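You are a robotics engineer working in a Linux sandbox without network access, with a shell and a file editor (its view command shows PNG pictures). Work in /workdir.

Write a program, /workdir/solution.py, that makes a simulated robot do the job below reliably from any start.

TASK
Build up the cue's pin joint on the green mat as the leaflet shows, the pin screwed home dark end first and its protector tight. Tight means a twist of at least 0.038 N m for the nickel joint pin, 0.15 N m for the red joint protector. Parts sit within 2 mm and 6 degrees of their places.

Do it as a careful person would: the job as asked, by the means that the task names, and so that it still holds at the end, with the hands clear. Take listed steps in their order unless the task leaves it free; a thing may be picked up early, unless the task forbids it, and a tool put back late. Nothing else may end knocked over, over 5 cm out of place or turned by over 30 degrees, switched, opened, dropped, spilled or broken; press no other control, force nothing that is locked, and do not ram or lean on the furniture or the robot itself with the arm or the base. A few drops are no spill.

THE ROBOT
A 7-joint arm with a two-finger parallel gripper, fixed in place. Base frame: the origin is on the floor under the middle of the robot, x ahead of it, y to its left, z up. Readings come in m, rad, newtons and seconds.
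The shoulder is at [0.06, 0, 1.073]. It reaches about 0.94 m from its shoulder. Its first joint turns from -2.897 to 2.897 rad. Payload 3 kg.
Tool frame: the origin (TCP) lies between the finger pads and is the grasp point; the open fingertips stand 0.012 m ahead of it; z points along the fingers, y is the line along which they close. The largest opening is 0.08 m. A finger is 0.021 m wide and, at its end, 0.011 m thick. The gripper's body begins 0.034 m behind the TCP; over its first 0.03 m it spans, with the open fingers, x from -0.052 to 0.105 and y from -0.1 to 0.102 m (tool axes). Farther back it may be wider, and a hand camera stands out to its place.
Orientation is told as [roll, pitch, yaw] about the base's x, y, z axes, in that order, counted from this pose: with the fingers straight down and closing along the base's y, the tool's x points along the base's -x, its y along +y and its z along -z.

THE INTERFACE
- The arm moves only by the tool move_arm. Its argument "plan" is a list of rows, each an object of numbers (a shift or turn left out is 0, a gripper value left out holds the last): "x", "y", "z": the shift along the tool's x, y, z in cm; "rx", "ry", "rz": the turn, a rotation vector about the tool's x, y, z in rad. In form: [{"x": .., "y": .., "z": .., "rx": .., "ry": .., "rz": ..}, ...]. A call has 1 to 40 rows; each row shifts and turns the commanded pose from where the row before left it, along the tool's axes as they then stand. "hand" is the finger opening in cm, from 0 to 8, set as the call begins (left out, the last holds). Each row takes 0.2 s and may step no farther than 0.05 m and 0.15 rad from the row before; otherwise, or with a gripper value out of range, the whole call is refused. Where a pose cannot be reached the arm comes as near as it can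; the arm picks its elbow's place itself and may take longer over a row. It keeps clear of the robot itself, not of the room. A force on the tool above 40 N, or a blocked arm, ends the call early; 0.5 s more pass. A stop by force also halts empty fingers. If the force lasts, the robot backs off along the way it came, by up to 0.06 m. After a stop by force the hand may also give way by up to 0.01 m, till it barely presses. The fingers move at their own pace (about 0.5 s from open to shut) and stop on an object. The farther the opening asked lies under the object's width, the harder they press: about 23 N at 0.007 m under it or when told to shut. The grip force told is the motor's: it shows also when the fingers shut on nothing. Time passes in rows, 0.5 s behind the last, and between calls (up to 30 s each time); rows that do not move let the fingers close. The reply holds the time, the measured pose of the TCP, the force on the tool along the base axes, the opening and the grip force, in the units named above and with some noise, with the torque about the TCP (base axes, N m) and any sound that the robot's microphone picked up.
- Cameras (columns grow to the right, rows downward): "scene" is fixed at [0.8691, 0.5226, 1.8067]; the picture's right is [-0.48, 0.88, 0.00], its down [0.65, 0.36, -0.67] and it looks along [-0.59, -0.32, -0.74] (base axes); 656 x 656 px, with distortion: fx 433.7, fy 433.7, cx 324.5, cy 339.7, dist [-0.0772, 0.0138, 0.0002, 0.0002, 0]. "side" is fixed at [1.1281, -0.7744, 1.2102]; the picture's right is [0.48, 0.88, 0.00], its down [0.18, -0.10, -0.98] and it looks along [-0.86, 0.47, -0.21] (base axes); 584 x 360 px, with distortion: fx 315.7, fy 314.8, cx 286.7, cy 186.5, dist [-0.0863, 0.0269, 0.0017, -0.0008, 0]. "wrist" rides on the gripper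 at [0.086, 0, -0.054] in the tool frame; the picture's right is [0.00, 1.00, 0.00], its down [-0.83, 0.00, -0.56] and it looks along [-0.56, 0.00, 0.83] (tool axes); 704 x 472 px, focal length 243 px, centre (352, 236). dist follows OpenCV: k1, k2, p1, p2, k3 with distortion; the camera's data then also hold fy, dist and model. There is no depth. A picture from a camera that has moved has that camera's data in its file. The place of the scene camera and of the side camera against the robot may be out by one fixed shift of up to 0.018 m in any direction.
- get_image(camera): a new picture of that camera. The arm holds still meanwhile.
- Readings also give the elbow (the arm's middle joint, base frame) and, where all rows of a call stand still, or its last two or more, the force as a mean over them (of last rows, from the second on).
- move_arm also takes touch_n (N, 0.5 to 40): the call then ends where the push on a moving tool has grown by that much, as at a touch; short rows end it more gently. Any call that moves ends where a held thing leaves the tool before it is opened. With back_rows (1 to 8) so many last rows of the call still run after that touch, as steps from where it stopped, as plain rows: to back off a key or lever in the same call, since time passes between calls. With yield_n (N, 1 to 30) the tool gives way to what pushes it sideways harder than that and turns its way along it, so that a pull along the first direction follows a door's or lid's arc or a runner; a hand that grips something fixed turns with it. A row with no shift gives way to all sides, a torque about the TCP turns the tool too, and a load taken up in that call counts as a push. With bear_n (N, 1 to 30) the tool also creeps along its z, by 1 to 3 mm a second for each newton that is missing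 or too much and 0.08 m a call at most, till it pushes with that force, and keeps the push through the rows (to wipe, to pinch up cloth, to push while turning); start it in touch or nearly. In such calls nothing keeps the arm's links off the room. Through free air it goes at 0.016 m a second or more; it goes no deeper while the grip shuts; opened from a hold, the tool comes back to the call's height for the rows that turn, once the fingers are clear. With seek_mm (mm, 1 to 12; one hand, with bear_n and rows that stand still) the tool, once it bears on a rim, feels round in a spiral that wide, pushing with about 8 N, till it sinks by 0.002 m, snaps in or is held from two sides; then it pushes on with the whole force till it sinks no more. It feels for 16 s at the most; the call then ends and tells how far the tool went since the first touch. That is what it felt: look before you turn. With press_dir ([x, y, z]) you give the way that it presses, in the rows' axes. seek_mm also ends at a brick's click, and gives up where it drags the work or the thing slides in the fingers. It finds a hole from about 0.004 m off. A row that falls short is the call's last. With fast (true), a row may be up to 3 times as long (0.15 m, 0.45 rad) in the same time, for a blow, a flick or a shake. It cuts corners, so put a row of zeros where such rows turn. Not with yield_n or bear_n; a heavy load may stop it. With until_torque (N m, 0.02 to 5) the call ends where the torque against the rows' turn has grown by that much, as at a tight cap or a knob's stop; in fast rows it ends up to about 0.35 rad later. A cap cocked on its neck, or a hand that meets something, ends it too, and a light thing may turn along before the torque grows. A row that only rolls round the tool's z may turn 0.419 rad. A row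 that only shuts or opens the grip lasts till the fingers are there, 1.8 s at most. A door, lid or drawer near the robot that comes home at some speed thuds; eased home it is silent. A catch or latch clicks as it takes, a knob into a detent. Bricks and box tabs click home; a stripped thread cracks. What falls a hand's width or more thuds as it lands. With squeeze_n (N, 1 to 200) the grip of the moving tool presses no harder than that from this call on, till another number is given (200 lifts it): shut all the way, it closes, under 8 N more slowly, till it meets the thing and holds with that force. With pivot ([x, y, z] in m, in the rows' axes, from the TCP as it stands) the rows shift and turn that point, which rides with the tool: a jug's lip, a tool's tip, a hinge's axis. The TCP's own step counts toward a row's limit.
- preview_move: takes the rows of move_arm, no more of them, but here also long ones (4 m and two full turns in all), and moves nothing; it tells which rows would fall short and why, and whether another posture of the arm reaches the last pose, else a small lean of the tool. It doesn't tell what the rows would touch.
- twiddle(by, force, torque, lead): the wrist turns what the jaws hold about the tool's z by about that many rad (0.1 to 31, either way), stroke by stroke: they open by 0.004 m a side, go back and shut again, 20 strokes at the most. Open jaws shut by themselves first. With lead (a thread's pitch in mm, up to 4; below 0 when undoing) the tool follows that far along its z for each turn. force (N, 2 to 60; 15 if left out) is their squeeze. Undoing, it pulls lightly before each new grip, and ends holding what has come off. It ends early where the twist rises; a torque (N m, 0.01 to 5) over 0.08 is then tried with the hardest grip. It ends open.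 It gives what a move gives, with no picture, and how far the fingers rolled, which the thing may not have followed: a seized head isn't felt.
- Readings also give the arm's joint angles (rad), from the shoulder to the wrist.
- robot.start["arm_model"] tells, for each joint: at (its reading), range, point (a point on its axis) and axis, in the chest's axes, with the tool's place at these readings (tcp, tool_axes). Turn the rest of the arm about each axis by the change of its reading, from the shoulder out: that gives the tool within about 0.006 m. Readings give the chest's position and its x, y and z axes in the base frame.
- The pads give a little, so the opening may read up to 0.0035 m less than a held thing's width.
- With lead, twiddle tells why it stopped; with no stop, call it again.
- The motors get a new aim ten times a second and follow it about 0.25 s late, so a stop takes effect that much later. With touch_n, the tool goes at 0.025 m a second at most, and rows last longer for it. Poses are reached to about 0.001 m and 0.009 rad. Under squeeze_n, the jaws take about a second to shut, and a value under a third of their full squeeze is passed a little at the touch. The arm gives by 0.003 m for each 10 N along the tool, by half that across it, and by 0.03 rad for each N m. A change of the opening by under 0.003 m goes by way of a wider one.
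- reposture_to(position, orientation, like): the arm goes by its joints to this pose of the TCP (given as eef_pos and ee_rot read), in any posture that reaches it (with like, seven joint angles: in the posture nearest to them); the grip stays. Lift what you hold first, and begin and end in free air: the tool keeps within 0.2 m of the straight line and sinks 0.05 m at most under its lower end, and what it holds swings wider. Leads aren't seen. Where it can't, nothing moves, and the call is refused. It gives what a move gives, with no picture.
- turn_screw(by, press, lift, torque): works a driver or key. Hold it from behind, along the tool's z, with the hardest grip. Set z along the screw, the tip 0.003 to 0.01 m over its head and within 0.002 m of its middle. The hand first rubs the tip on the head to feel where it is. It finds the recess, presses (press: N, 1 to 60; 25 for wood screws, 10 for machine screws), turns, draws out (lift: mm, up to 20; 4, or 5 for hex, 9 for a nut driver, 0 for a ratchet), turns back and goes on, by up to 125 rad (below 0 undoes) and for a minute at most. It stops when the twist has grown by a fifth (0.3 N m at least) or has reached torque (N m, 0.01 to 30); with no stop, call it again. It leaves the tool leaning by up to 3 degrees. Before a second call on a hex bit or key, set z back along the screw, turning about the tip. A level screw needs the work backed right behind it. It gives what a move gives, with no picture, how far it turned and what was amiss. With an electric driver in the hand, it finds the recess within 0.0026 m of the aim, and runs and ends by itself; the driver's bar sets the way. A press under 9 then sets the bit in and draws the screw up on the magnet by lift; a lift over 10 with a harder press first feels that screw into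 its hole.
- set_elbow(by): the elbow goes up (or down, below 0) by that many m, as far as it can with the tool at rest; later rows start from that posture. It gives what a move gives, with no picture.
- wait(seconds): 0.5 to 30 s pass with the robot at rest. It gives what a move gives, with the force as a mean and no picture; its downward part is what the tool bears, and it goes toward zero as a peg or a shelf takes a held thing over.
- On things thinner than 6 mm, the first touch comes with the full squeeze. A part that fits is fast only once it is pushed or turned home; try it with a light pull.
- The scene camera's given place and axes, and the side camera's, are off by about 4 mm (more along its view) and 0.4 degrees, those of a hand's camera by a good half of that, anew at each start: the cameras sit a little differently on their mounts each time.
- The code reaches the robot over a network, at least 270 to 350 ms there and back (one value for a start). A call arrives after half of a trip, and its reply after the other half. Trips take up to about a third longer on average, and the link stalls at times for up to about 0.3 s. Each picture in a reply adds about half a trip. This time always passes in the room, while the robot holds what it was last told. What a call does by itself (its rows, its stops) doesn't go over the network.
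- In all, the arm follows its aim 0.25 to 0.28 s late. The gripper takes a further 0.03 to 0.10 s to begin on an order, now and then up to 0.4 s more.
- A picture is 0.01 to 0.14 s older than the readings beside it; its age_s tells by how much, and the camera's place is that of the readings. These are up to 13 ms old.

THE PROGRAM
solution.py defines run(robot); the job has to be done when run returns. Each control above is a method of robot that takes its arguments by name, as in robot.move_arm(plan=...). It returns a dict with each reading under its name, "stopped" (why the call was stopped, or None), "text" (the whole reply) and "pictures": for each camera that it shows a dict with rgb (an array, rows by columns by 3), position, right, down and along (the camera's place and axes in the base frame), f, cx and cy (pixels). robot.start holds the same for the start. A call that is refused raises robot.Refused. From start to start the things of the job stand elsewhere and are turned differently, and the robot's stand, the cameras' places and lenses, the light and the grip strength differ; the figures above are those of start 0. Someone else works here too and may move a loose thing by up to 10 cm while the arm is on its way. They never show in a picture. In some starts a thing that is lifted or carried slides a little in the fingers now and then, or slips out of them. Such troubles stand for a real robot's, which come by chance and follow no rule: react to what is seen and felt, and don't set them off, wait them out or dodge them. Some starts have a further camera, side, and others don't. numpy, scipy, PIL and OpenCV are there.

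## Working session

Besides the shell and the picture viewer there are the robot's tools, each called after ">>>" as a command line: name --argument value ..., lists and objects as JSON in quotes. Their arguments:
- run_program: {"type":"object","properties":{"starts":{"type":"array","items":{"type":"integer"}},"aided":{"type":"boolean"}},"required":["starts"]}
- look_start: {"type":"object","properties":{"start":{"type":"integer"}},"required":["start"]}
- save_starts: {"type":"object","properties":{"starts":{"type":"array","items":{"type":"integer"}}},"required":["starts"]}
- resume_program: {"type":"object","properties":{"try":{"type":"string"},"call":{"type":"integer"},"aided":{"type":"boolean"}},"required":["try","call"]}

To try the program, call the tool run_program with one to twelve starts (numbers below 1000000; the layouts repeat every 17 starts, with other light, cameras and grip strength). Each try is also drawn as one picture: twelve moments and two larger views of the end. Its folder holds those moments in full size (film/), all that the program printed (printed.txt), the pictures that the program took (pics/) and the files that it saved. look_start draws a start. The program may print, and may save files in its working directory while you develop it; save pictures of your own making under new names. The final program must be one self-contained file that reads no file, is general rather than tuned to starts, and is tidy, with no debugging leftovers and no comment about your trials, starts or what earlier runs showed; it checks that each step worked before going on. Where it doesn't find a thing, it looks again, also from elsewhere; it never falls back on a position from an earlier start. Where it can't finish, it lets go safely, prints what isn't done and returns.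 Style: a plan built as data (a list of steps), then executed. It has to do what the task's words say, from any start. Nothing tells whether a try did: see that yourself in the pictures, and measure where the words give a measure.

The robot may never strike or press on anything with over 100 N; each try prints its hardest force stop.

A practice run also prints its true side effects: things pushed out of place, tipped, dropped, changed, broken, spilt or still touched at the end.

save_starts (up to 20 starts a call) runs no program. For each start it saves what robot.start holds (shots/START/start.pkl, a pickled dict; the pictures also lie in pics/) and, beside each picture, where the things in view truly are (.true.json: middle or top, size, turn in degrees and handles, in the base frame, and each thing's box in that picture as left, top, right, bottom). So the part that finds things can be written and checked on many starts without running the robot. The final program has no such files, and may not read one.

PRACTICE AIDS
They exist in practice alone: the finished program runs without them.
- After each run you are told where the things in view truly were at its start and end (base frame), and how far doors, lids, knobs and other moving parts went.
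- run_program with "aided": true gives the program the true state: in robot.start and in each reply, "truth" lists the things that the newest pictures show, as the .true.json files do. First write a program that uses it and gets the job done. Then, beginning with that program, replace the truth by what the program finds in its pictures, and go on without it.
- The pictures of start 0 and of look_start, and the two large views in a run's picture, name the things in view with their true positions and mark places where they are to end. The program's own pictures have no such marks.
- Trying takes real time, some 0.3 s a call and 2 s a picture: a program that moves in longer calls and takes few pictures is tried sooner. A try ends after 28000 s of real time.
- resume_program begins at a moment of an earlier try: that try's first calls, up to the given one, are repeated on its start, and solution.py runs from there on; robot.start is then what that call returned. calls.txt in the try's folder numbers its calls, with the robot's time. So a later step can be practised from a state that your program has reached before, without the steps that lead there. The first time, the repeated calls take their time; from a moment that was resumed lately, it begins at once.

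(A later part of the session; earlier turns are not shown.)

View /workdir/v/m.png

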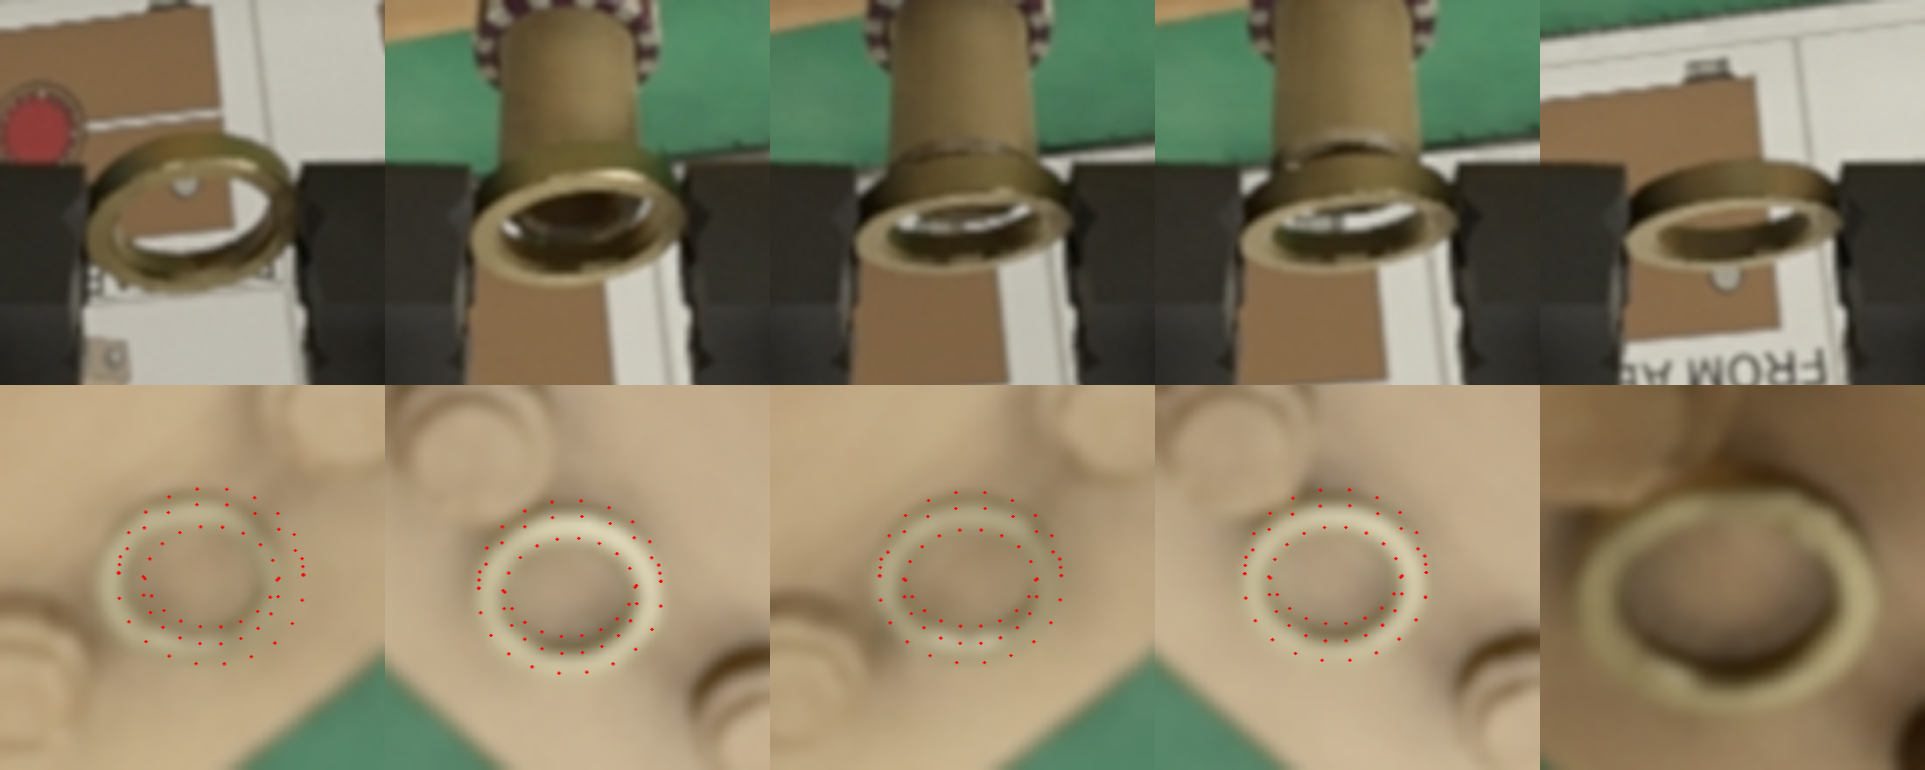

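```bash
cd /workdir && wc -l src/*.py && cat src/a_head.py src/b_view.py src/c_shapes.py
```

```text
  102 src/a_head.py
  159 src/b_view.py
  141 src/c_shapes.py
  125 src/d_scene.py
  176 src/e_parts.py
  198 src/f_arm.py
  109 src/g_grasp.py
  451 src/h_job.py
 1461 total
"""Build the cue's pin joint on the green mat.

The hand camera is calibrated against the mat's outline, the parts are found by
fitting their shapes to the edges in several pictures, and each is then put on
the cue by touch, in the leaflet's order.
"""
from dataclasses import dataclass, replace
from itertools import product

import cv2
import numpy as np
from scipy.spatial.transform import Rotation

MM = 0.001
UP = np.array([0.0, 0.0, 1.0])
FINGERS_DOWN = np.diag([-1.0, 1.0, -1.0])


class Trouble(Exception):
    """A step went wrong in a way that another attempt may mend."""


class GiveUp(Exception):
    """The job cannot be carried on."""


# --------------------------------------------------------------------------
# Geometry
# --------------------------------------------------------------------------

def unit(v):
    v = np.asarray(v, float)
    return v / np.maximum(np.linalg.norm(v, axis=-1, keepdims=True), 1e-12)


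def turn(rotvec):
    return Rotation.from_rotvec(rotvec).as_matrix()


def rotation_between(axes, other):
    """The rotation vector, in the first axes, that turns them into the other."""
    return Rotation.from_matrix(axes.T @ other).as_rotvec()


def heading(angle):
    return np.array([np.cos(angle), np.sin(angle), 0.0])


def wrap(angle):
    return (angle + np.pi) % (2 * np.pi) - np.pi


def tilt_of(axis):
    """Angle between an axis, taken either way round, and the vertical."""
    return float(np.arccos(min(1.0, abs(axis[2]))))


def across(axis):
    """Two unit vectors square to each axis and to one another."""
    helper = np.where(np.abs(axis[..., 2:]) < 0.9, UP, [1.0, 0.0, 0.0])
    first = unit(np.cross(helper, axis))
    return first, np.cross(axis, first)


def hand_axes(yaw, lean=0.0):
    """Tool axes with the camera looking toward yaw and the fingers leaning that way."""
    return turn(yaw * UP) @ FINGERS_DOWN @ turn([0.0, -lean, 0.0])


@dataclass
class Frame:
    """A place and three axes (the columns of axes)."""
    origin: np.ndarray
    axes: np.ndarray

    def to_world(self, points):
        return np.asarray(points, float) @ self.axes.T + self.origin

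    def to_local(self, points):
        return (np.asarray(points, float) - self.origin) @ self.axes

    def compose(self, inner):
        return Frame(self.to_world(inner.origin), self.axes @ inner.axes)

    def inverse(self):
        return Frame(-self.origin @ self.axes, self.axes.T)

    def shifted(self, by):
        return Frame(self.origin + by, self.axes)

    def at_height(self, height):
        return Frame(np.append(self.origin[:2], height), self.axes)

    @property
    def yaw(self):
        return float(np.arctan2(-self.axes[0, 1], self.axes[1, 1]))


def level_frame(origin, yaw):
    return Frame(np.asarray(origin, float), turn(yaw * UP))


# --------------------------------------------------------------------------
# Pictures
# --------------------------------------------------------------------------

def sample(image, pixels, method=cv2.INTER_LINEAR):
    """Values of an image at an array of (column, row) positions."""
    flat = np.asarray(pixels, np.float32).reshape(-1, 2)
    count = len(flat)
    flat = np.pad(flat, ((0, 512 - count % 512), (0, 0))).reshape(-1, 512, 2)
    values = cv2.remap(image, flat, None, method, borderMode=cv2.BORDER_REPLICATE)
    values = values.reshape(-1, *image.shape[2:])[:count]
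    return values.reshape(np.shape(pixels)[:-1] + image.shape[2:])


def tones(rgb):
    """Logarithmic brightness and two colour differences, which shade leaves alone."""
    r, g, b = np.moveaxis(np.log(rgb + 14.0), -1, 0)
    return np.stack([(r + g + b) / 3, r - g, g - b], -1).astype(np.float32)


def grain(tone):
    """Products (xx, yy, xy) of the tone's gradient, evened out in strength."""
    dx, dy = (cv2.Scharr(tone, -1, *order, scale=0.1) for order in ((1, 0), (0, 1)))
    xx, yy, xy = (np.einsum("ijk,ijk->ij", *pair) for pair in ((dx, dx), (dy, dy), (dx, dy)))
    size = np.sqrt(xx + yy) + 1e-6
    return np.stack([xx, yy, xy], -1) / (size * (size + 0.25))[..., None]


def camera_of(picture):
    axes = np.column_stack([picture["right"], picture["down"], picture["along"]])
    return Frame(np.array(picture["position"], float), Rotation.from_matrix(axes).as_matrix())


class View:
    """A picture together with its camera."""

    def __init__(self, picture, camera=None):
        self.rgb = cv2.GaussianBlur(np.asarray(picture["rgb"], np.float32)[..., :3], (0, 0), 0.55)
        self.tone = tones(self.rgb)
        self.camera = camera or camera_of(picture)
        self.focal = np.array([picture["f"], picture.get("fy") or picture["f"]])
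        self.centre = np.array([picture["cx"], picture["cy"]]) - 0.5
        self.distortion = picture.get("dist")
        self.clear = np.zeros(self.rgb.shape[:2], np.uint8)
        self.clear[3:-3, 3:-3] = 1
        self.grain = {0: grain(cv2.resize(self.tone, None, fx=2, fy=2, interpolation=cv2.INTER_CUBIC))}
        self.likeness = {}
        self.green = np.clip((-self.tone[..., 1] - 0.15) / 0.15, 0, 1) * (self.tone[..., 2] > 0.08)

    def balance(self, mat_tone):
        """Take the mat's tone as the origin of all tones."""
        self.tone = self.tone - np.float32(mat_tone)
        self.likeness = {}

    def like(self, shape):
        """Image of how well each pixel's tone suits a shape, 0 to 1."""
        if shape not in self.likeness:
            off = (self.tone - np.float32(shape.tone)) / np.float32(shape.spread)
            self.likeness[shape] = np.exp(-0.5 * np.einsum("ijk,ijk->ij", off, off))
        return self.likeness[shape]

    def pixels(self, local):
        """Picture positions of points given in the camera's axes."""
        flat = local[..., :2] / np.maximum(local[..., 2:], 1e-3)
        if self.distortion is not None:
            k1, k2, _, _, k3 = self.distortion
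            r2 = np.minimum(np.sum(flat * flat, -1, keepdims=True), 2.0)
            flat = flat * (1 + r2 * (k1 + r2 * (k2 + r2 * k3)))
        return np.clip(flat * self.focal + self.centre, -9999, 9999)

    def project(self, points):
        return self.pixels(self.camera.to_local(points))

    def hide(self, corners):
        """Mark what lies behind a convex body as not seen."""
        hull = cv2.convexHull(np.round(self.project(corners)).astype(np.int32))
        cv2.fillConvexPoly(self.clear, hull, 0)
        cv2.polylines(self.clear, [hull], True, 0, 3)

    def sees(self, pixels):
        return sample(self.clear, pixels, cv2.INTER_NEAREST) > 0

    def read(self, image, points):
        """Values of an image of this view at points in space, and which of them are seen."""
        pixels = self.project(points)
        return sample(image, pixels), self.sees(pixels)

    def edge_support(self, edges, blur):
        """How much of the edges shows in the picture, running the same way, and their length, in pixels."""
        if blur not in self.grain:
            self.grain[blur] = cv2.GaussianBlur(self.grain[0], (0, 0), 2 * blur)
        points, steps = edges
        pixels = self.project(points)
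        dx, dy = np.moveaxis(10 * (self.project(points + 0.1 * steps) - pixels), -1, 0)
        length, seen = np.hypot(dx, dy) + 1e-9, self.sees(pixels)
        xx, yy, xy = np.moveaxis(sample(self.grain[blur], 2 * pixels + 0.5), -1, 0)
        shown = (xx * dy * dy + yy * dx * dx - 2 * xy * dx * dy) / length
        return np.sum(seen * shown, -1), np.sum(seen * length, -1)


def edge_score(views, edges_for, blur):
    """Share, up to 1, of a shape's edges that the views bear out."""
    shown, length = np.sum([view.edge_support(edges_for(view), blur) for view in views], 0)
    return shown / (length + 5.0)


def contrast(views, image_of, region_for):
    """Mean of an image at the inner points of a region less that at the outer ones, where seen."""
    sums = 0.0
    for view in views:
        readings = [view.read(image_of(view), points) for points in region_for(view)]
        sums = sums + np.array([[(value * seen).mean(-1), seen.mean(-1)] for value, seen in readings])
    (inside, inside_seen), (outside, outside_seen) = sums
    return inside / (inside_seen + 0.3) - outside / (outside_seen + 0.01)


def search(score, start, spread, rounds=8, count=120):
    """Climb a score by drawing guesses ever closer about the best ones."""
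    random = np.random.default_rng(0)
    spread = np.asarray(spread, float)
    mean, shape = np.zeros(len(spread)), np.eye(len(spread))
    for _ in range(rounds):
        draws = mean + random.standard_normal((count, len(spread))) @ np.linalg.cholesky(shape).T
        draws[0] = mean
        best = draws[np.argsort(-score(start + draws * spread))[:count // 8]]
        shape = 0.8 * (best - mean).T @ (best - mean) / len(best) + 0.1 * shape
        mean = best.mean(0)
    found = start + mean * spread
    return found, float(score(found[None])[0])


def fit_edges(views, edges_at, start, spread):
    """Parameters at which edges_at(parameters, view) best meets the views, and the score."""
    found, spread = np.asarray(start, float), np.asarray(spread, float)
    for blur, share in ((1.2, 1.0), (0, 0.3)):
        found, score = search(lambda guesses: edge_score(views, lambda view: edges_at(guesses, view), blur),
                              found, spread * share)
    return found, score


def straight_edges(segments, spacing):
    """Points along line segments, each with the step that it stands for."""
    points, steps = [], []
    for start, end in np.asarray(segments, float):
        count = max(2, int(np.linalg.norm(end - start) / spacing))
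        points.append(start + np.outer((np.arange(count) + 0.5) / count, end - start))
        steps.append(np.tile((end - start) / count, (count, 1)))
    return np.concatenate(points), np.concatenate(steps)


def placed(points, poses):
    """Points of a level thing at each of several poses (x, y, z, yaw)."""
    return points @ turn(poses[:, 3:4] * UP).transpose(0, 2, 1) + poses[:, None, :3]


def placed_edges(edges, poses):
    return placed(edges[0], poses), placed(edges[1], poses * [0, 0, 0, 1])


# --------------------------------------------------------------------------
# Round things
# --------------------------------------------------------------------------

@dataclass(frozen=True)
class Shape:
    """A tube, or a rod where the bore is 0, with its tone against the mat's and the spread of it."""
    name: str
    radius: float
    bore: float
    length: float
    tone: tuple = ()
    spread: tuple = ()

    @property
    def thin(self):
        return self.length < self.radius


BLACK = Shape("black joint ring", 11.2 * MM, 8.4 * MM, 4 * MM, (-0.3, 0.48, -0.24), (0.45, 0.12, 0.08))
PURPLE = Shape("purple stitch ring", 11.3 * MM, 8.3 * MM, 6 * MM, (0.2, 0.69, -0.34), (0.7, 0.10, 0.07))
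BRASS = Shape("brass joint ring", 11.3 * MM, 8.3 * MM, 4 * MM, (0.5, 0.57, -0.03), (0.7, 0.06, 0.09))
COLLAR = Shape("cream joint collar", 11.4 * MM, 8.1 * MM, 16 * MM, (0.65, 0.55, -0.22), (0.45, 0.06, 0.06))
PIN = Shape("nickel joint pin", 4.5 * MM, 0.0, 74 * MM, (0.2, 0.55, -0.22), (0.7, 0.08, 0.08))
PROTECTOR = Shape("red joint protector", 10.9 * MM, 0.0, 48 * MM, (-0.4, 1.35, -0.12), (0.9, 0.25, 0.2))
TENON = Shape("tenon", 7.8 * MM, 4.8 * MM, 30 * MM)
SHAFT = Shape("shaft", 11 * MM, 0.0, 24.7 * MM)
PEG = Shape("peg", 10 * MM, 0.0, 2 * 21 * MM)
HOLDER = Shape("pin holder", 10 * MM, 0.0, 2 * 30 * MM)
WOOD = Shape("wood", 0.0, 0.0, 0.0, (0.4, 0.73, 0.0), (0.5, 0.08, 0.09))
SCREWED = PIN, PROTECTOR

# What the hand camera makes out of a part in the fingers, from its foot up.
CLOSE_UP = {ring: replace(ring, radius=10.9 * MM, bore=8.85 * MM) for ring in (BLACK, PURPLE, BRASS)}
CLOSE_UP[COLLAR] = replace(COLLAR, radius=10.95 * MM, bore=8.6 * MM)
CLOSE_UP[PIN] = Shape("pin's dark end", 3.9 * MM, 0.0, 22 * MM, (-0.7, 0.65, -0.18), (0.45, 0.2, 0.15))
CLOSE_UP[PROTECTOR] = replace(PROTECTOR, radius=10.4 * MM, length=30 * MM)


@dataclass
class Thing:
    """A shape somewhere. Where its ends differ, the axis points to the one that goes on top."""
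    shape: Shape
    centre: np.ndarray
    axis: np.ndarray
    score: float = 0.0

    @property
    def foot(self):
        return self.centre - self.axis * self.shape.length / 2

    @property
    def lying(self):
        return tilt_of(self.axis) > 1.0

    def reshaped(self, shape):
        """Another shape on the same foot."""
        return replace(self, shape=shape, centre=self.foot + self.axis * shape.length / 2)

    def out_of(self, frame):
        return replace(self, centre=frame.to_world(self.centre), axis=frame.axes @ self.axis)

    def within(self, frame):
        return self.out_of(frame.inverse())

    def skin(self, spacing=4 * MM):
        """Points on the outer wall."""
        radius, length = self.shape.radius, self.shape.length
        angles = np.linspace(0, 2 * np.pi, int(2 * np.pi * radius / spacing) + 1, endpoint=False)
        first, second = across(self.axis)
        rim = radius * (np.outer(np.cos(angles), first) + np.outer(np.sin(angles), second))
        levels = np.linspace(-length / 2, length / 2, int(length / spacing) + 2)
        return (self.centre + rim + levels[:, None, None] * self.axis).reshape(-1, 3)


def resting_height(shape, axes):
    """Height of a shape's centre over the plane that it touches."""
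    upright = np.abs(axes[..., 2])
    return shape.length / 2 * upright + shape.radius * np.sqrt(np.maximum(1 - upright ** 2, 0))


def facing(centres, axes, eye):
    """For each tube: its axis and its radius toward the eye, a third direction, the eye's offsets."""
    ray = eye - centres
    height = np.sum(ray * axes, -1, keepdims=True)
    toward = ray - height * axes + 1e-7
    axes = axes * np.where(height < 0, -1.0, 1.0)
    distance = np.linalg.norm(toward, axis=-1, keepdims=True)
    toward = toward / distance
    return axes[:, None], toward[:, None], np.cross(axes, toward)[:, None], np.abs(height), distance


def tube_edges(shape, centres, axes, eye):
    """Rims and outlines of tubes as seen from the eye; a hidden point gets no step."""
    up, toward, side, height, distance = facing(centres, axes, eye)
    half, count = shape.length / 2, 20
    angles = (np.arange(count) + 0.5) * 2 * np.pi / count
    cos, sin = np.cos(angles), np.sin(angles)
    outward = cos[:, None] * toward + sin[:, None] * side
    around = (cos[:, None] * side - sin[:, None] * toward) * 2 * np.pi / count
    front = cos > shape.radius / distance
    face = (height > half) & (cos > -2)
    rims = [(shape.radius, half, front | face), (shape.radius, -half, front)]
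    if shape.bore:
        slant = distance / np.maximum(height, 1e-4)
        rims += [(shape.bore, half, face), (shape.bore, -half, cos < -slant * half / shape.bore)]
    points = [centres[:, None] + level * up + radius * outward for radius, level, _ in rims]
    steps = [radius * around * seen[..., None] for radius, _, seen in rims]
    count = int(shape.length / (4 * MM)) + 1
    levels = ((np.arange(count) + 0.5) / count - 0.5)[:, None] * shape.length
    graze = np.minimum(shape.radius / distance, 1.0)[..., None]
    for way in (-1, 1):
        flank = shape.radius * (graze * toward + way * np.sqrt(1 - graze ** 2) * side)
        points.append(centres[:, None] + flank + levels * up)
        steps.append(np.repeat(up * shape.length / count, count, 1))
    return np.concatenate(points, 1), np.concatenate(steps, 1)


def tube_region(shape, centres, axes, eye):
    """Points that must show the tubes' own colour, and points just outside their outline."""
    up, toward, side, _, _ = facing(centres, axes, eye)
    angles = (np.arange(16) + 0.5) * np.pi / 8
    cos, sin = np.cos(angles)[:, None], np.sin(angles)[:, None]
    outward = cos * toward + sin * side
    half = shape.length / 2
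    scatter = np.sin(np.arange(16) * 2.4)[:, None]
    wall = (shape.radius + shape.bore) / 2
    body = wall * outward + up * (half - 1 * MM) * (scatter if half > 5 * MM else 1.0)
    halo = (shape.radius + 3 * MM) * outward - np.sign(cos) * (half + 2 * MM) * up
    if half > 5 * MM:
        halo = np.concatenate([halo, (shape.radius + 3 * MM) * np.sign(sin) * side + scatter * half * up], 1)
    return centres[:, None] + body, centres[:, None] + halo


def varied(thing, changes):
    """Centres and axes of a thing shifted (x, y, z) and tipped (two ways) by each change."""
    first, second = across(thing.axis)
    axes = thing.axis + changes[:, 3:4] * first + changes[:, 4:5] * second
    return thing.centre + changes[:, :3], unit(axes)
```

```bash
cd /workdir && cat src/f_arm.py src/g_grasp.py
```

```text
# --------------------------------------------------------------------------
# The arm, its hand and its camera
# --------------------------------------------------------------------------

SHOULDER = np.array([0.06, 0.0, 1.073])
TIP = 12 * MM
FULL_OPENING = 80 * MM
YAW_MIDDLE, YAW_PLAY = 0.78, 2.85
BULGES, BULGE_RADIUS = np.array([(0, 55.5, -78), (0, -53.5, -84)]) * MM, 55.5 * MM


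def hand_boxes(opening, closed):
    """Boxes (low and high corner) that hold the hand as it closes from one opening to another.

    The first two are the fingertips.
    """
    inner, outer = closed / 2 / MM, opening / 2 / MM
    fingers = [((-10.5, inner, -8), (10.5, outer + 14, 12)), ((-10.5, inner, -20), (10.5, outer + 20, -8)),
               ((-10.5, inner, -34), (10.5, outer + 27, -20))]
    boxes = [np.sort(np.multiply(box, [1, side, 1]), 0) for box in fingers for side in (1, -1)]
    boxes += [((-32, -104, -100), (32, 104, -34)), ((-54, -17, -81), (0, 17, -45)),
              ((26, -14, -98), (80, 14, -62)), ((72, -14, -84), (107, 14, -49)), ((-55, -90, -250), (55, 55, -100))]
    return np.array(boxes, float) * MM


def box_corners(boxes):
    picks = np.array(list(np.ndindex(2, 2, 2)))
    return boxes[:, picks, np.arange(3)]


def hand_points(opening):
    """Points on the outside of the hand; the first sixteen are those of the fingertips."""
    ways = unit([way for way in product((-1, 0, 1), repeat=3) if any(way)])
    bulges = BULGES[:, None] + 1.05 * BULGE_RADIUS * ways
    return np.concatenate([box_corners(hand_boxes(opening, 0.0)).reshape(-1, 3), *bulges])


def pad_edges(opening):
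    """Edges of the finger pads that the hand camera sees, in the tool frame."""
    half = opening / 2 / MM
    segments = np.array([[(8.7, 2, 9.1), (8.7, 11, 9.1)], [(-8.7, 2, -5.65), (-8.7, 8, -5.65)],
                         [(8.7, 9.27, -5), (8.7, 9.27, 8.5)], [(8.7, 14.14, -4), (8.7, 14.14, 8)],
                         [(8, 8.28, -5.65), (-8, 8.28, -5.65)]]) + (0, half, 0)
    return straight_edges(np.concatenate([segments, segments * [1, -1, 1]]) * MM, 1.5 * MM)


def bearing_of(point):
    return float(np.arctan2(point[1] - SHOULDER[1], point[0] - SHOULDER[0]))


def wrist_yaw(pose):
    """A pose's yaw, counted so that a change between two of them stays in the wrist's range."""
    middle = bearing_of(pose.origin) + YAW_MIDDLE
    return middle + wrap(pose.yaw - middle)


def within_reach(pose):
    """Whether the arm's length and the wrist's range allow a pose."""
    ray = pose.to_world([0, 0, -0.21]) - SHOULDER
    along = ray @ pose.axes[:, 2]
    stretch = np.hypot(np.sqrt(ray @ ray - along ** 2) - 0.088, along)
    return stretch < 0.710 and abs(wrist_yaw(pose) - bearing_of(pose.origin) - YAW_MIDDLE) < YAW_PLAY


def poses_between(start, goal, step, angle=0.14):
    """Poses on the straight way from start (left out) to goal, at most a step and an angle apart."""
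    yaws = wrist_yaw(start), wrist_yaw(goal)
    leans = [turn(-yaw * UP) @ pose.axes for yaw, pose in zip(yaws, (start, goal))]
    tipping, shift = rotation_between(*leans), goal.origin - start.origin
    swing = np.linalg.norm(tipping) + abs(yaws[1] - yaws[0])
    count = int(np.ceil(max(np.linalg.norm(shift) / step, swing / angle, 1)))
    return [Frame(start.origin + share * shift,
                  turn(np.interp(share, (0, 1), yaws) * UP) @ leans[0] @ turn(share * tipping))
            for share in np.arange(1, count + 1) / count]


class Arm:
    """Moves the hand to poses in the base frame and takes calibrated pictures."""

    def __init__(self, robot):
        self.robot, self.reading = robot, robot.start
        self.aim = self.pose
        self.given_mounts, self.mount, self.roll = [], None, None

    @property
    def pose(self):
        axes = Rotation.from_euler("xyz", self.reading["ee_rot"]).as_matrix() @ FINGERS_DOWN
        return Frame(np.array(self.reading["eef_pos"], float), axes)

    @property
    def opening(self):
        return self.reading["grip_width"]

    def call(self, control, **arguments):
        """Use a control after which the arm's aim is where it stands; tells why it stopped, if it did."""
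        self.reading = getattr(self.robot, control)(**arguments)
        self.aim = self.pose
        return self.reading["stopped"]

    def rows(self, goals, step, angle=0.14):
        """The rows that lead through goals, with a rest at each."""
        poses = [self.aim]
        for goal in goals:
            poses += poses_between(poses[-1], goal, step, angle) + [goal]
        changes = [np.append(100 * a.to_local(b.origin), rotation_between(a.axes, b.axes))
                   for a, b in zip(poses, poses[1:])]
        return [dict(zip(("x", "y", "z", "rx", "ry", "rz"), change.tolist())) for change in changes]

    def can_reach(self, *goals):
        reply = self.robot.preview_move(plan=self.rows(goals, 0.3, 0.45))
        return "would fall short" not in reply

    def go(self, *goals, step=0.04, **options):
        """Move through poses in free air."""
        rows = self.rows(goals, step)
        for first in range(0, len(rows), 40):
            stopped = self.call("move_arm", plan=rows[first:first + 40], **options)
            if stopped:
                raise Trouble(f"a move was stopped ({stopped})")
        self.arrive(goals[-1])

    def arrive(self, goal):
        """Take a goal as the aim, drawn toward the readings so that their noise averages out."""
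        miss, twist = self.pose.origin - goal.origin, rotation_between(goal.axes, self.pose.axes)
        if np.linalg.norm(miss) > 8 * MM or np.linalg.norm(twist) > 0.05:
            raise Trouble("the hand did not get to its goal")
        self.aim = Frame(goal.origin + miss * [0.3, 0.3, 0.2], goal.axes @ turn(0.3 * twist))

    def feel_toward(self, goal, force, step):
        """Move straight toward a pose until a touch; tells whether there was one."""
        start, way = self.aim, unit(goal.origin - self.aim.origin)
        rows = self.rows([goal], max(step, np.linalg.norm(goal.origin - start.origin) / 38))
        if not self.call("move_arm", plan=rows, touch_n=force):
            self.arrive(goal)
            return False
        self.aim = start.shifted(way * (way @ (self.pose.origin - start.origin)))
        return True

    def press(self, force, rows, **options):
        """Bear down on the spot with a force."""
        down = (-UP @ self.aim.axes).tolist()
        return self.call("move_arm", plan=[{}] * rows, bear_n=force, press_dir=down, **options)

    def touch_down(self, pose):
        """Feel for the surface and stay just clear of it, since fingers that drag on it jam.

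        Tells whether the hand then stands at the height of a pose.
        """
        touched = self.feel_toward(pose.shifted(-3 * MM * UP), 1.5, 1.5 * MM)
        aim = self.aim
        if touched:
            self.press(1.5, 4)
            for lift in (1.1 * MM, 0.5 * MM, 0.5 * MM):
                self.call("move_arm", plan=self.rows([self.aim.shifted(lift * UP)], 1.0) + [{}] * 4)
                if self.reading["mean force"][2] < 0.4:
                    break
        self.aim = aim.at_height(self.pose.origin[2])
        return abs(self.aim.origin[2] - pose.origin[2]) < 3 * MM

    def set_fingers(self, opening):
        aim = self.aim
        if not self.call("move_arm", plan=[{}] * 3, hand=100 * opening):
            self.aim = aim

    def shoot(self):
        """A picture of the hand camera, as given."""
        picture = self.robot.get_image(camera="wrist")["pictures"]["wrist"]
        self.given_mounts.append(self.pose.inverse().compose(camera_of(picture)))
        return picture

    def given_mount(self):
        return Frame(np.mean([mount.origin for mount in self.given_mounts], 0),
                     Rotation.from_matrix([mount.axes for mount in self.given_mounts]).mean().as_matrix())

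    def calibrate(self, pictures):
        """Find the camera's true place on the hand from the open fingers in its pictures."""
        given = self.given_mount()
        views = [View(picture, given) for picture in pictures]
        points, steps = pad_edges(self.opening)

        def edges_at(changes, _):
            rolls = turn(changes[:, 3:] * given.axes[:, 2])
            return (points - given.origin - changes[:, None, :3]) @ rolls + given.origin, steps @ rolls

        change, _ = fit_edges(views, edges_at, np.zeros(4), np.array([2.5, 2.5, 2.5, 4]) * MM)
        self.roll = turn([0, 0, change[3]])
        self.mount = Frame(given.origin + change[:3], given.axes @ self.roll)

    def look(self):
        """A view from the hand camera with the hand masked, and the hand's pose in it."""
        picture = self.shoot()
        given = camera_of(picture)
        told = given.compose(self.given_mount().inverse())
        hand = Frame((told.origin + self.pose.origin) / 2, given.axes @ self.roll @ self.mount.axes.T)
        view = View(picture, hand.compose(self.mount))
        for corners in box_corners(hand_boxes(self.opening, self.opening)[:7]):
            view.hide(hand.to_world(corners))
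        return view, hand
# --------------------------------------------------------------------------
# Choosing hand poses
# --------------------------------------------------------------------------

AMPLE_ROOM = 5 * MM


@dataclass
class Grasp:
    """A hand pose about a part. Where low is set, the fingertips all but touch what the part rests on."""
    pose: Frame
    opening: float
    low: bool = False
    cost: float = 0.0


class Room:
    """The space about a place on the bench that the hand may use."""

    def __init__(self, bench, things, place):
        self.station = bench.station
        pegs = [Thing(HOLDER if x == HOLDER_PLACE else PEG, np.array([x, 0, 0]), UP).out_of(bench.board)
                for x in PEG_PLACES]
        points = np.concatenate([bench.board.to_world(BOARD.top_points(4 * MM)),
                                 bench.station.to_world(CLAMP.top_points(4 * MM))]
                                + [thing.skin() for thing in pegs + things])
        self.points = points[np.linalg.norm((points - place)[:, :2], axis=1) < 0.2]
        x, y, _ = self.station.to_local(place)
        self.half_width, self.leaflet_foot = max(0.22, abs(x) + 0.03), max(0.035, y + 0.025)

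    def clearance(self, pose, opening, closed):
        """The least gap between the hand and what stands about, the fingertips' support left out."""
        x, y, height = self.station.to_local(pose.to_world(hand_points(opening))).T
        aside = np.abs(x) - self.half_width
        gaps = [np.min(self.leaflet_foot + 0.7 * height - y), np.min(np.maximum(-aside, height - 0.03)),
                np.min(np.maximum(0.075 - aside, height - 0.17)), height[16:].min() - 2 * MM]
        if min(gaps) < 0:
            return min(gaps)
        local, boxes = pose.to_local(self.points)[:, None], hand_boxes(opening, closed)
        apart = np.maximum(boxes[:, 0] - local, local - boxes[:, 1]).max(-1)
        support = (local[:, 0, 2] > TIP - 2 * MM) | (self.points[:, 2] < self.station.origin[2] + height.min() + 2 * MM)
        apart[support, :2] = AMPLE_ROOM
        return min(*gaps, apart.min(), np.linalg.norm(local - BULGES, axis=-1).min() - BULGE_RADIUS, AMPLE_ROOM)

    def best(self, grasps, closed, reachable):
        """The grasp with most room for its cost, of those that the arm reaches."""
        rated = []
        for grasp in sorted(grasps, key=lambda grasp: grasp.cost):
            if sum(worth > AMPLE_ROOM - grasp.cost for worth, _ in rated) > 5:
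                break
            if within_reach(grasp.pose):
                room = self.clearance(grasp.pose, grasp.opening, closed)
                rated += [(room - grasp.cost, grasp)] * bool(room > -1 * MM)
        for _, grasp in sorted(rated, key=lambda pair: -pair[0])[:40]:
            if reachable(grasp.pose):
                return grasp
        raise Trouble("the hand has no room there")


def awkwardness(pose):
    """A small cost for turning the wrist far from where the camera faces outward."""
    return 0.25 * MM * abs(wrap(pose.yaw - bearing_of(pose.origin) - 0.3))


def hand_directions(thing):
    """Hand axes that close across a thing and point toward its foot, each with its pitch and cost."""
    level = across(thing.axis)[0] if tilt_of(thing.axis) > 0.01 else np.array([0.0, 1.0, 0.0])
    axes, spins, pitches = [thing.axis], np.arange(48) * np.pi / 24, {0.0: 0.0, 0.15: 2.0, -0.15: 2.0}
    if thing.lying:
        axes += [-thing.axis] * (thing.shape not in SCREWED)
        spins = np.add.outer((0, np.pi), (-0.15, 0, 0.15)).flat
        pitches = {0.8: 0.0, 0.95: 1.0, 1.1: 2.5, 1.25: 4.0, -1.15: 3.0}
    elif not thing.shape.thin:
        pitches.update({0.35: 4.0, -0.35: 4.0})
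    elif tilt_of(thing.axis) > 0.3:
        spins, pitches = (0, np.pi), {pitch: 5 * abs(pitch) for pitch in np.arange(-4, 5) * 0.1}
    for axis, spin, (pitch, cost) in product(axes, spins, pitches.items()):
        closing = turn(spin * axis) @ level
        hand = np.column_stack([np.cross(closing, -axis), closing, -axis]) @ turn([0, -pitch, 0])
        yield axis, hand, (cost + 10 * abs(closing[2])) * MM


def grasps_for(thing, bench):
    """Ways to hold a thing, each as deep as the bench and the board let the fingertips go."""
    shape = thing.shape
    for (axis, hand, cost), (play, tight) in product(hand_directions(thing), ((14 * MM, 0.0), (7 * MM, 1.2 * MM))):
        opening = 2 * shape.radius + play
        tips = np.array([(x, side * y, TIP) for x in np.linspace(-10.5, 10.5, 15) * MM for side in (-1, 1)
                         for y in (shape.radius, opening / 2 + 12 * MM)]) @ hand.T
        spot = thing.centre + axis * (10 * MM if shape is PIN else 0.0)
        for shift in np.arange(-4, 5) * 2 * MM:
            origin = spot - hand @ [0, 0, 2 * MM] - shift * unit(hand[:, 0] * [1, 1, 0])
            sunk = np.max(bench.floor(origin + tips) - (origin + tips)[:, 2]) + 0.4 * MM
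            pose = Frame(origin + UP * max(sunk, 0.0), hand)
            aside, _, ahead = pose.to_local(spot)
            if abs(aside) < 7.5 * MM and ahead < 11.2 * MM:
                shallow = 1.5 * max(0.0, ahead - 9.5 * MM) + 0.2 * max(0.0, ahead - 5 * MM)
                yield Grasp(pose, opening, sunk > 0, cost + tight + 0.5 * abs(aside) + shallow + awkwardness(pose))


def centred(held):
    """A thing in the tool frame as the fingers align it: midway between them, square to their travel."""
    return replace(held, centre=held.centre * [1, 0, 1], axis=unit(held.axis * [1, 0, 1]))


def upright_pose(held, yaw, foot):
    """The hand pose, turned to a yaw, in which a held thing stands upright with its foot at a point."""
    axes = hand_axes(yaw, np.arctan2(-held.axis[0], -held.axis[2]))
    return Frame(foot - axes @ held.foot, axes)
```

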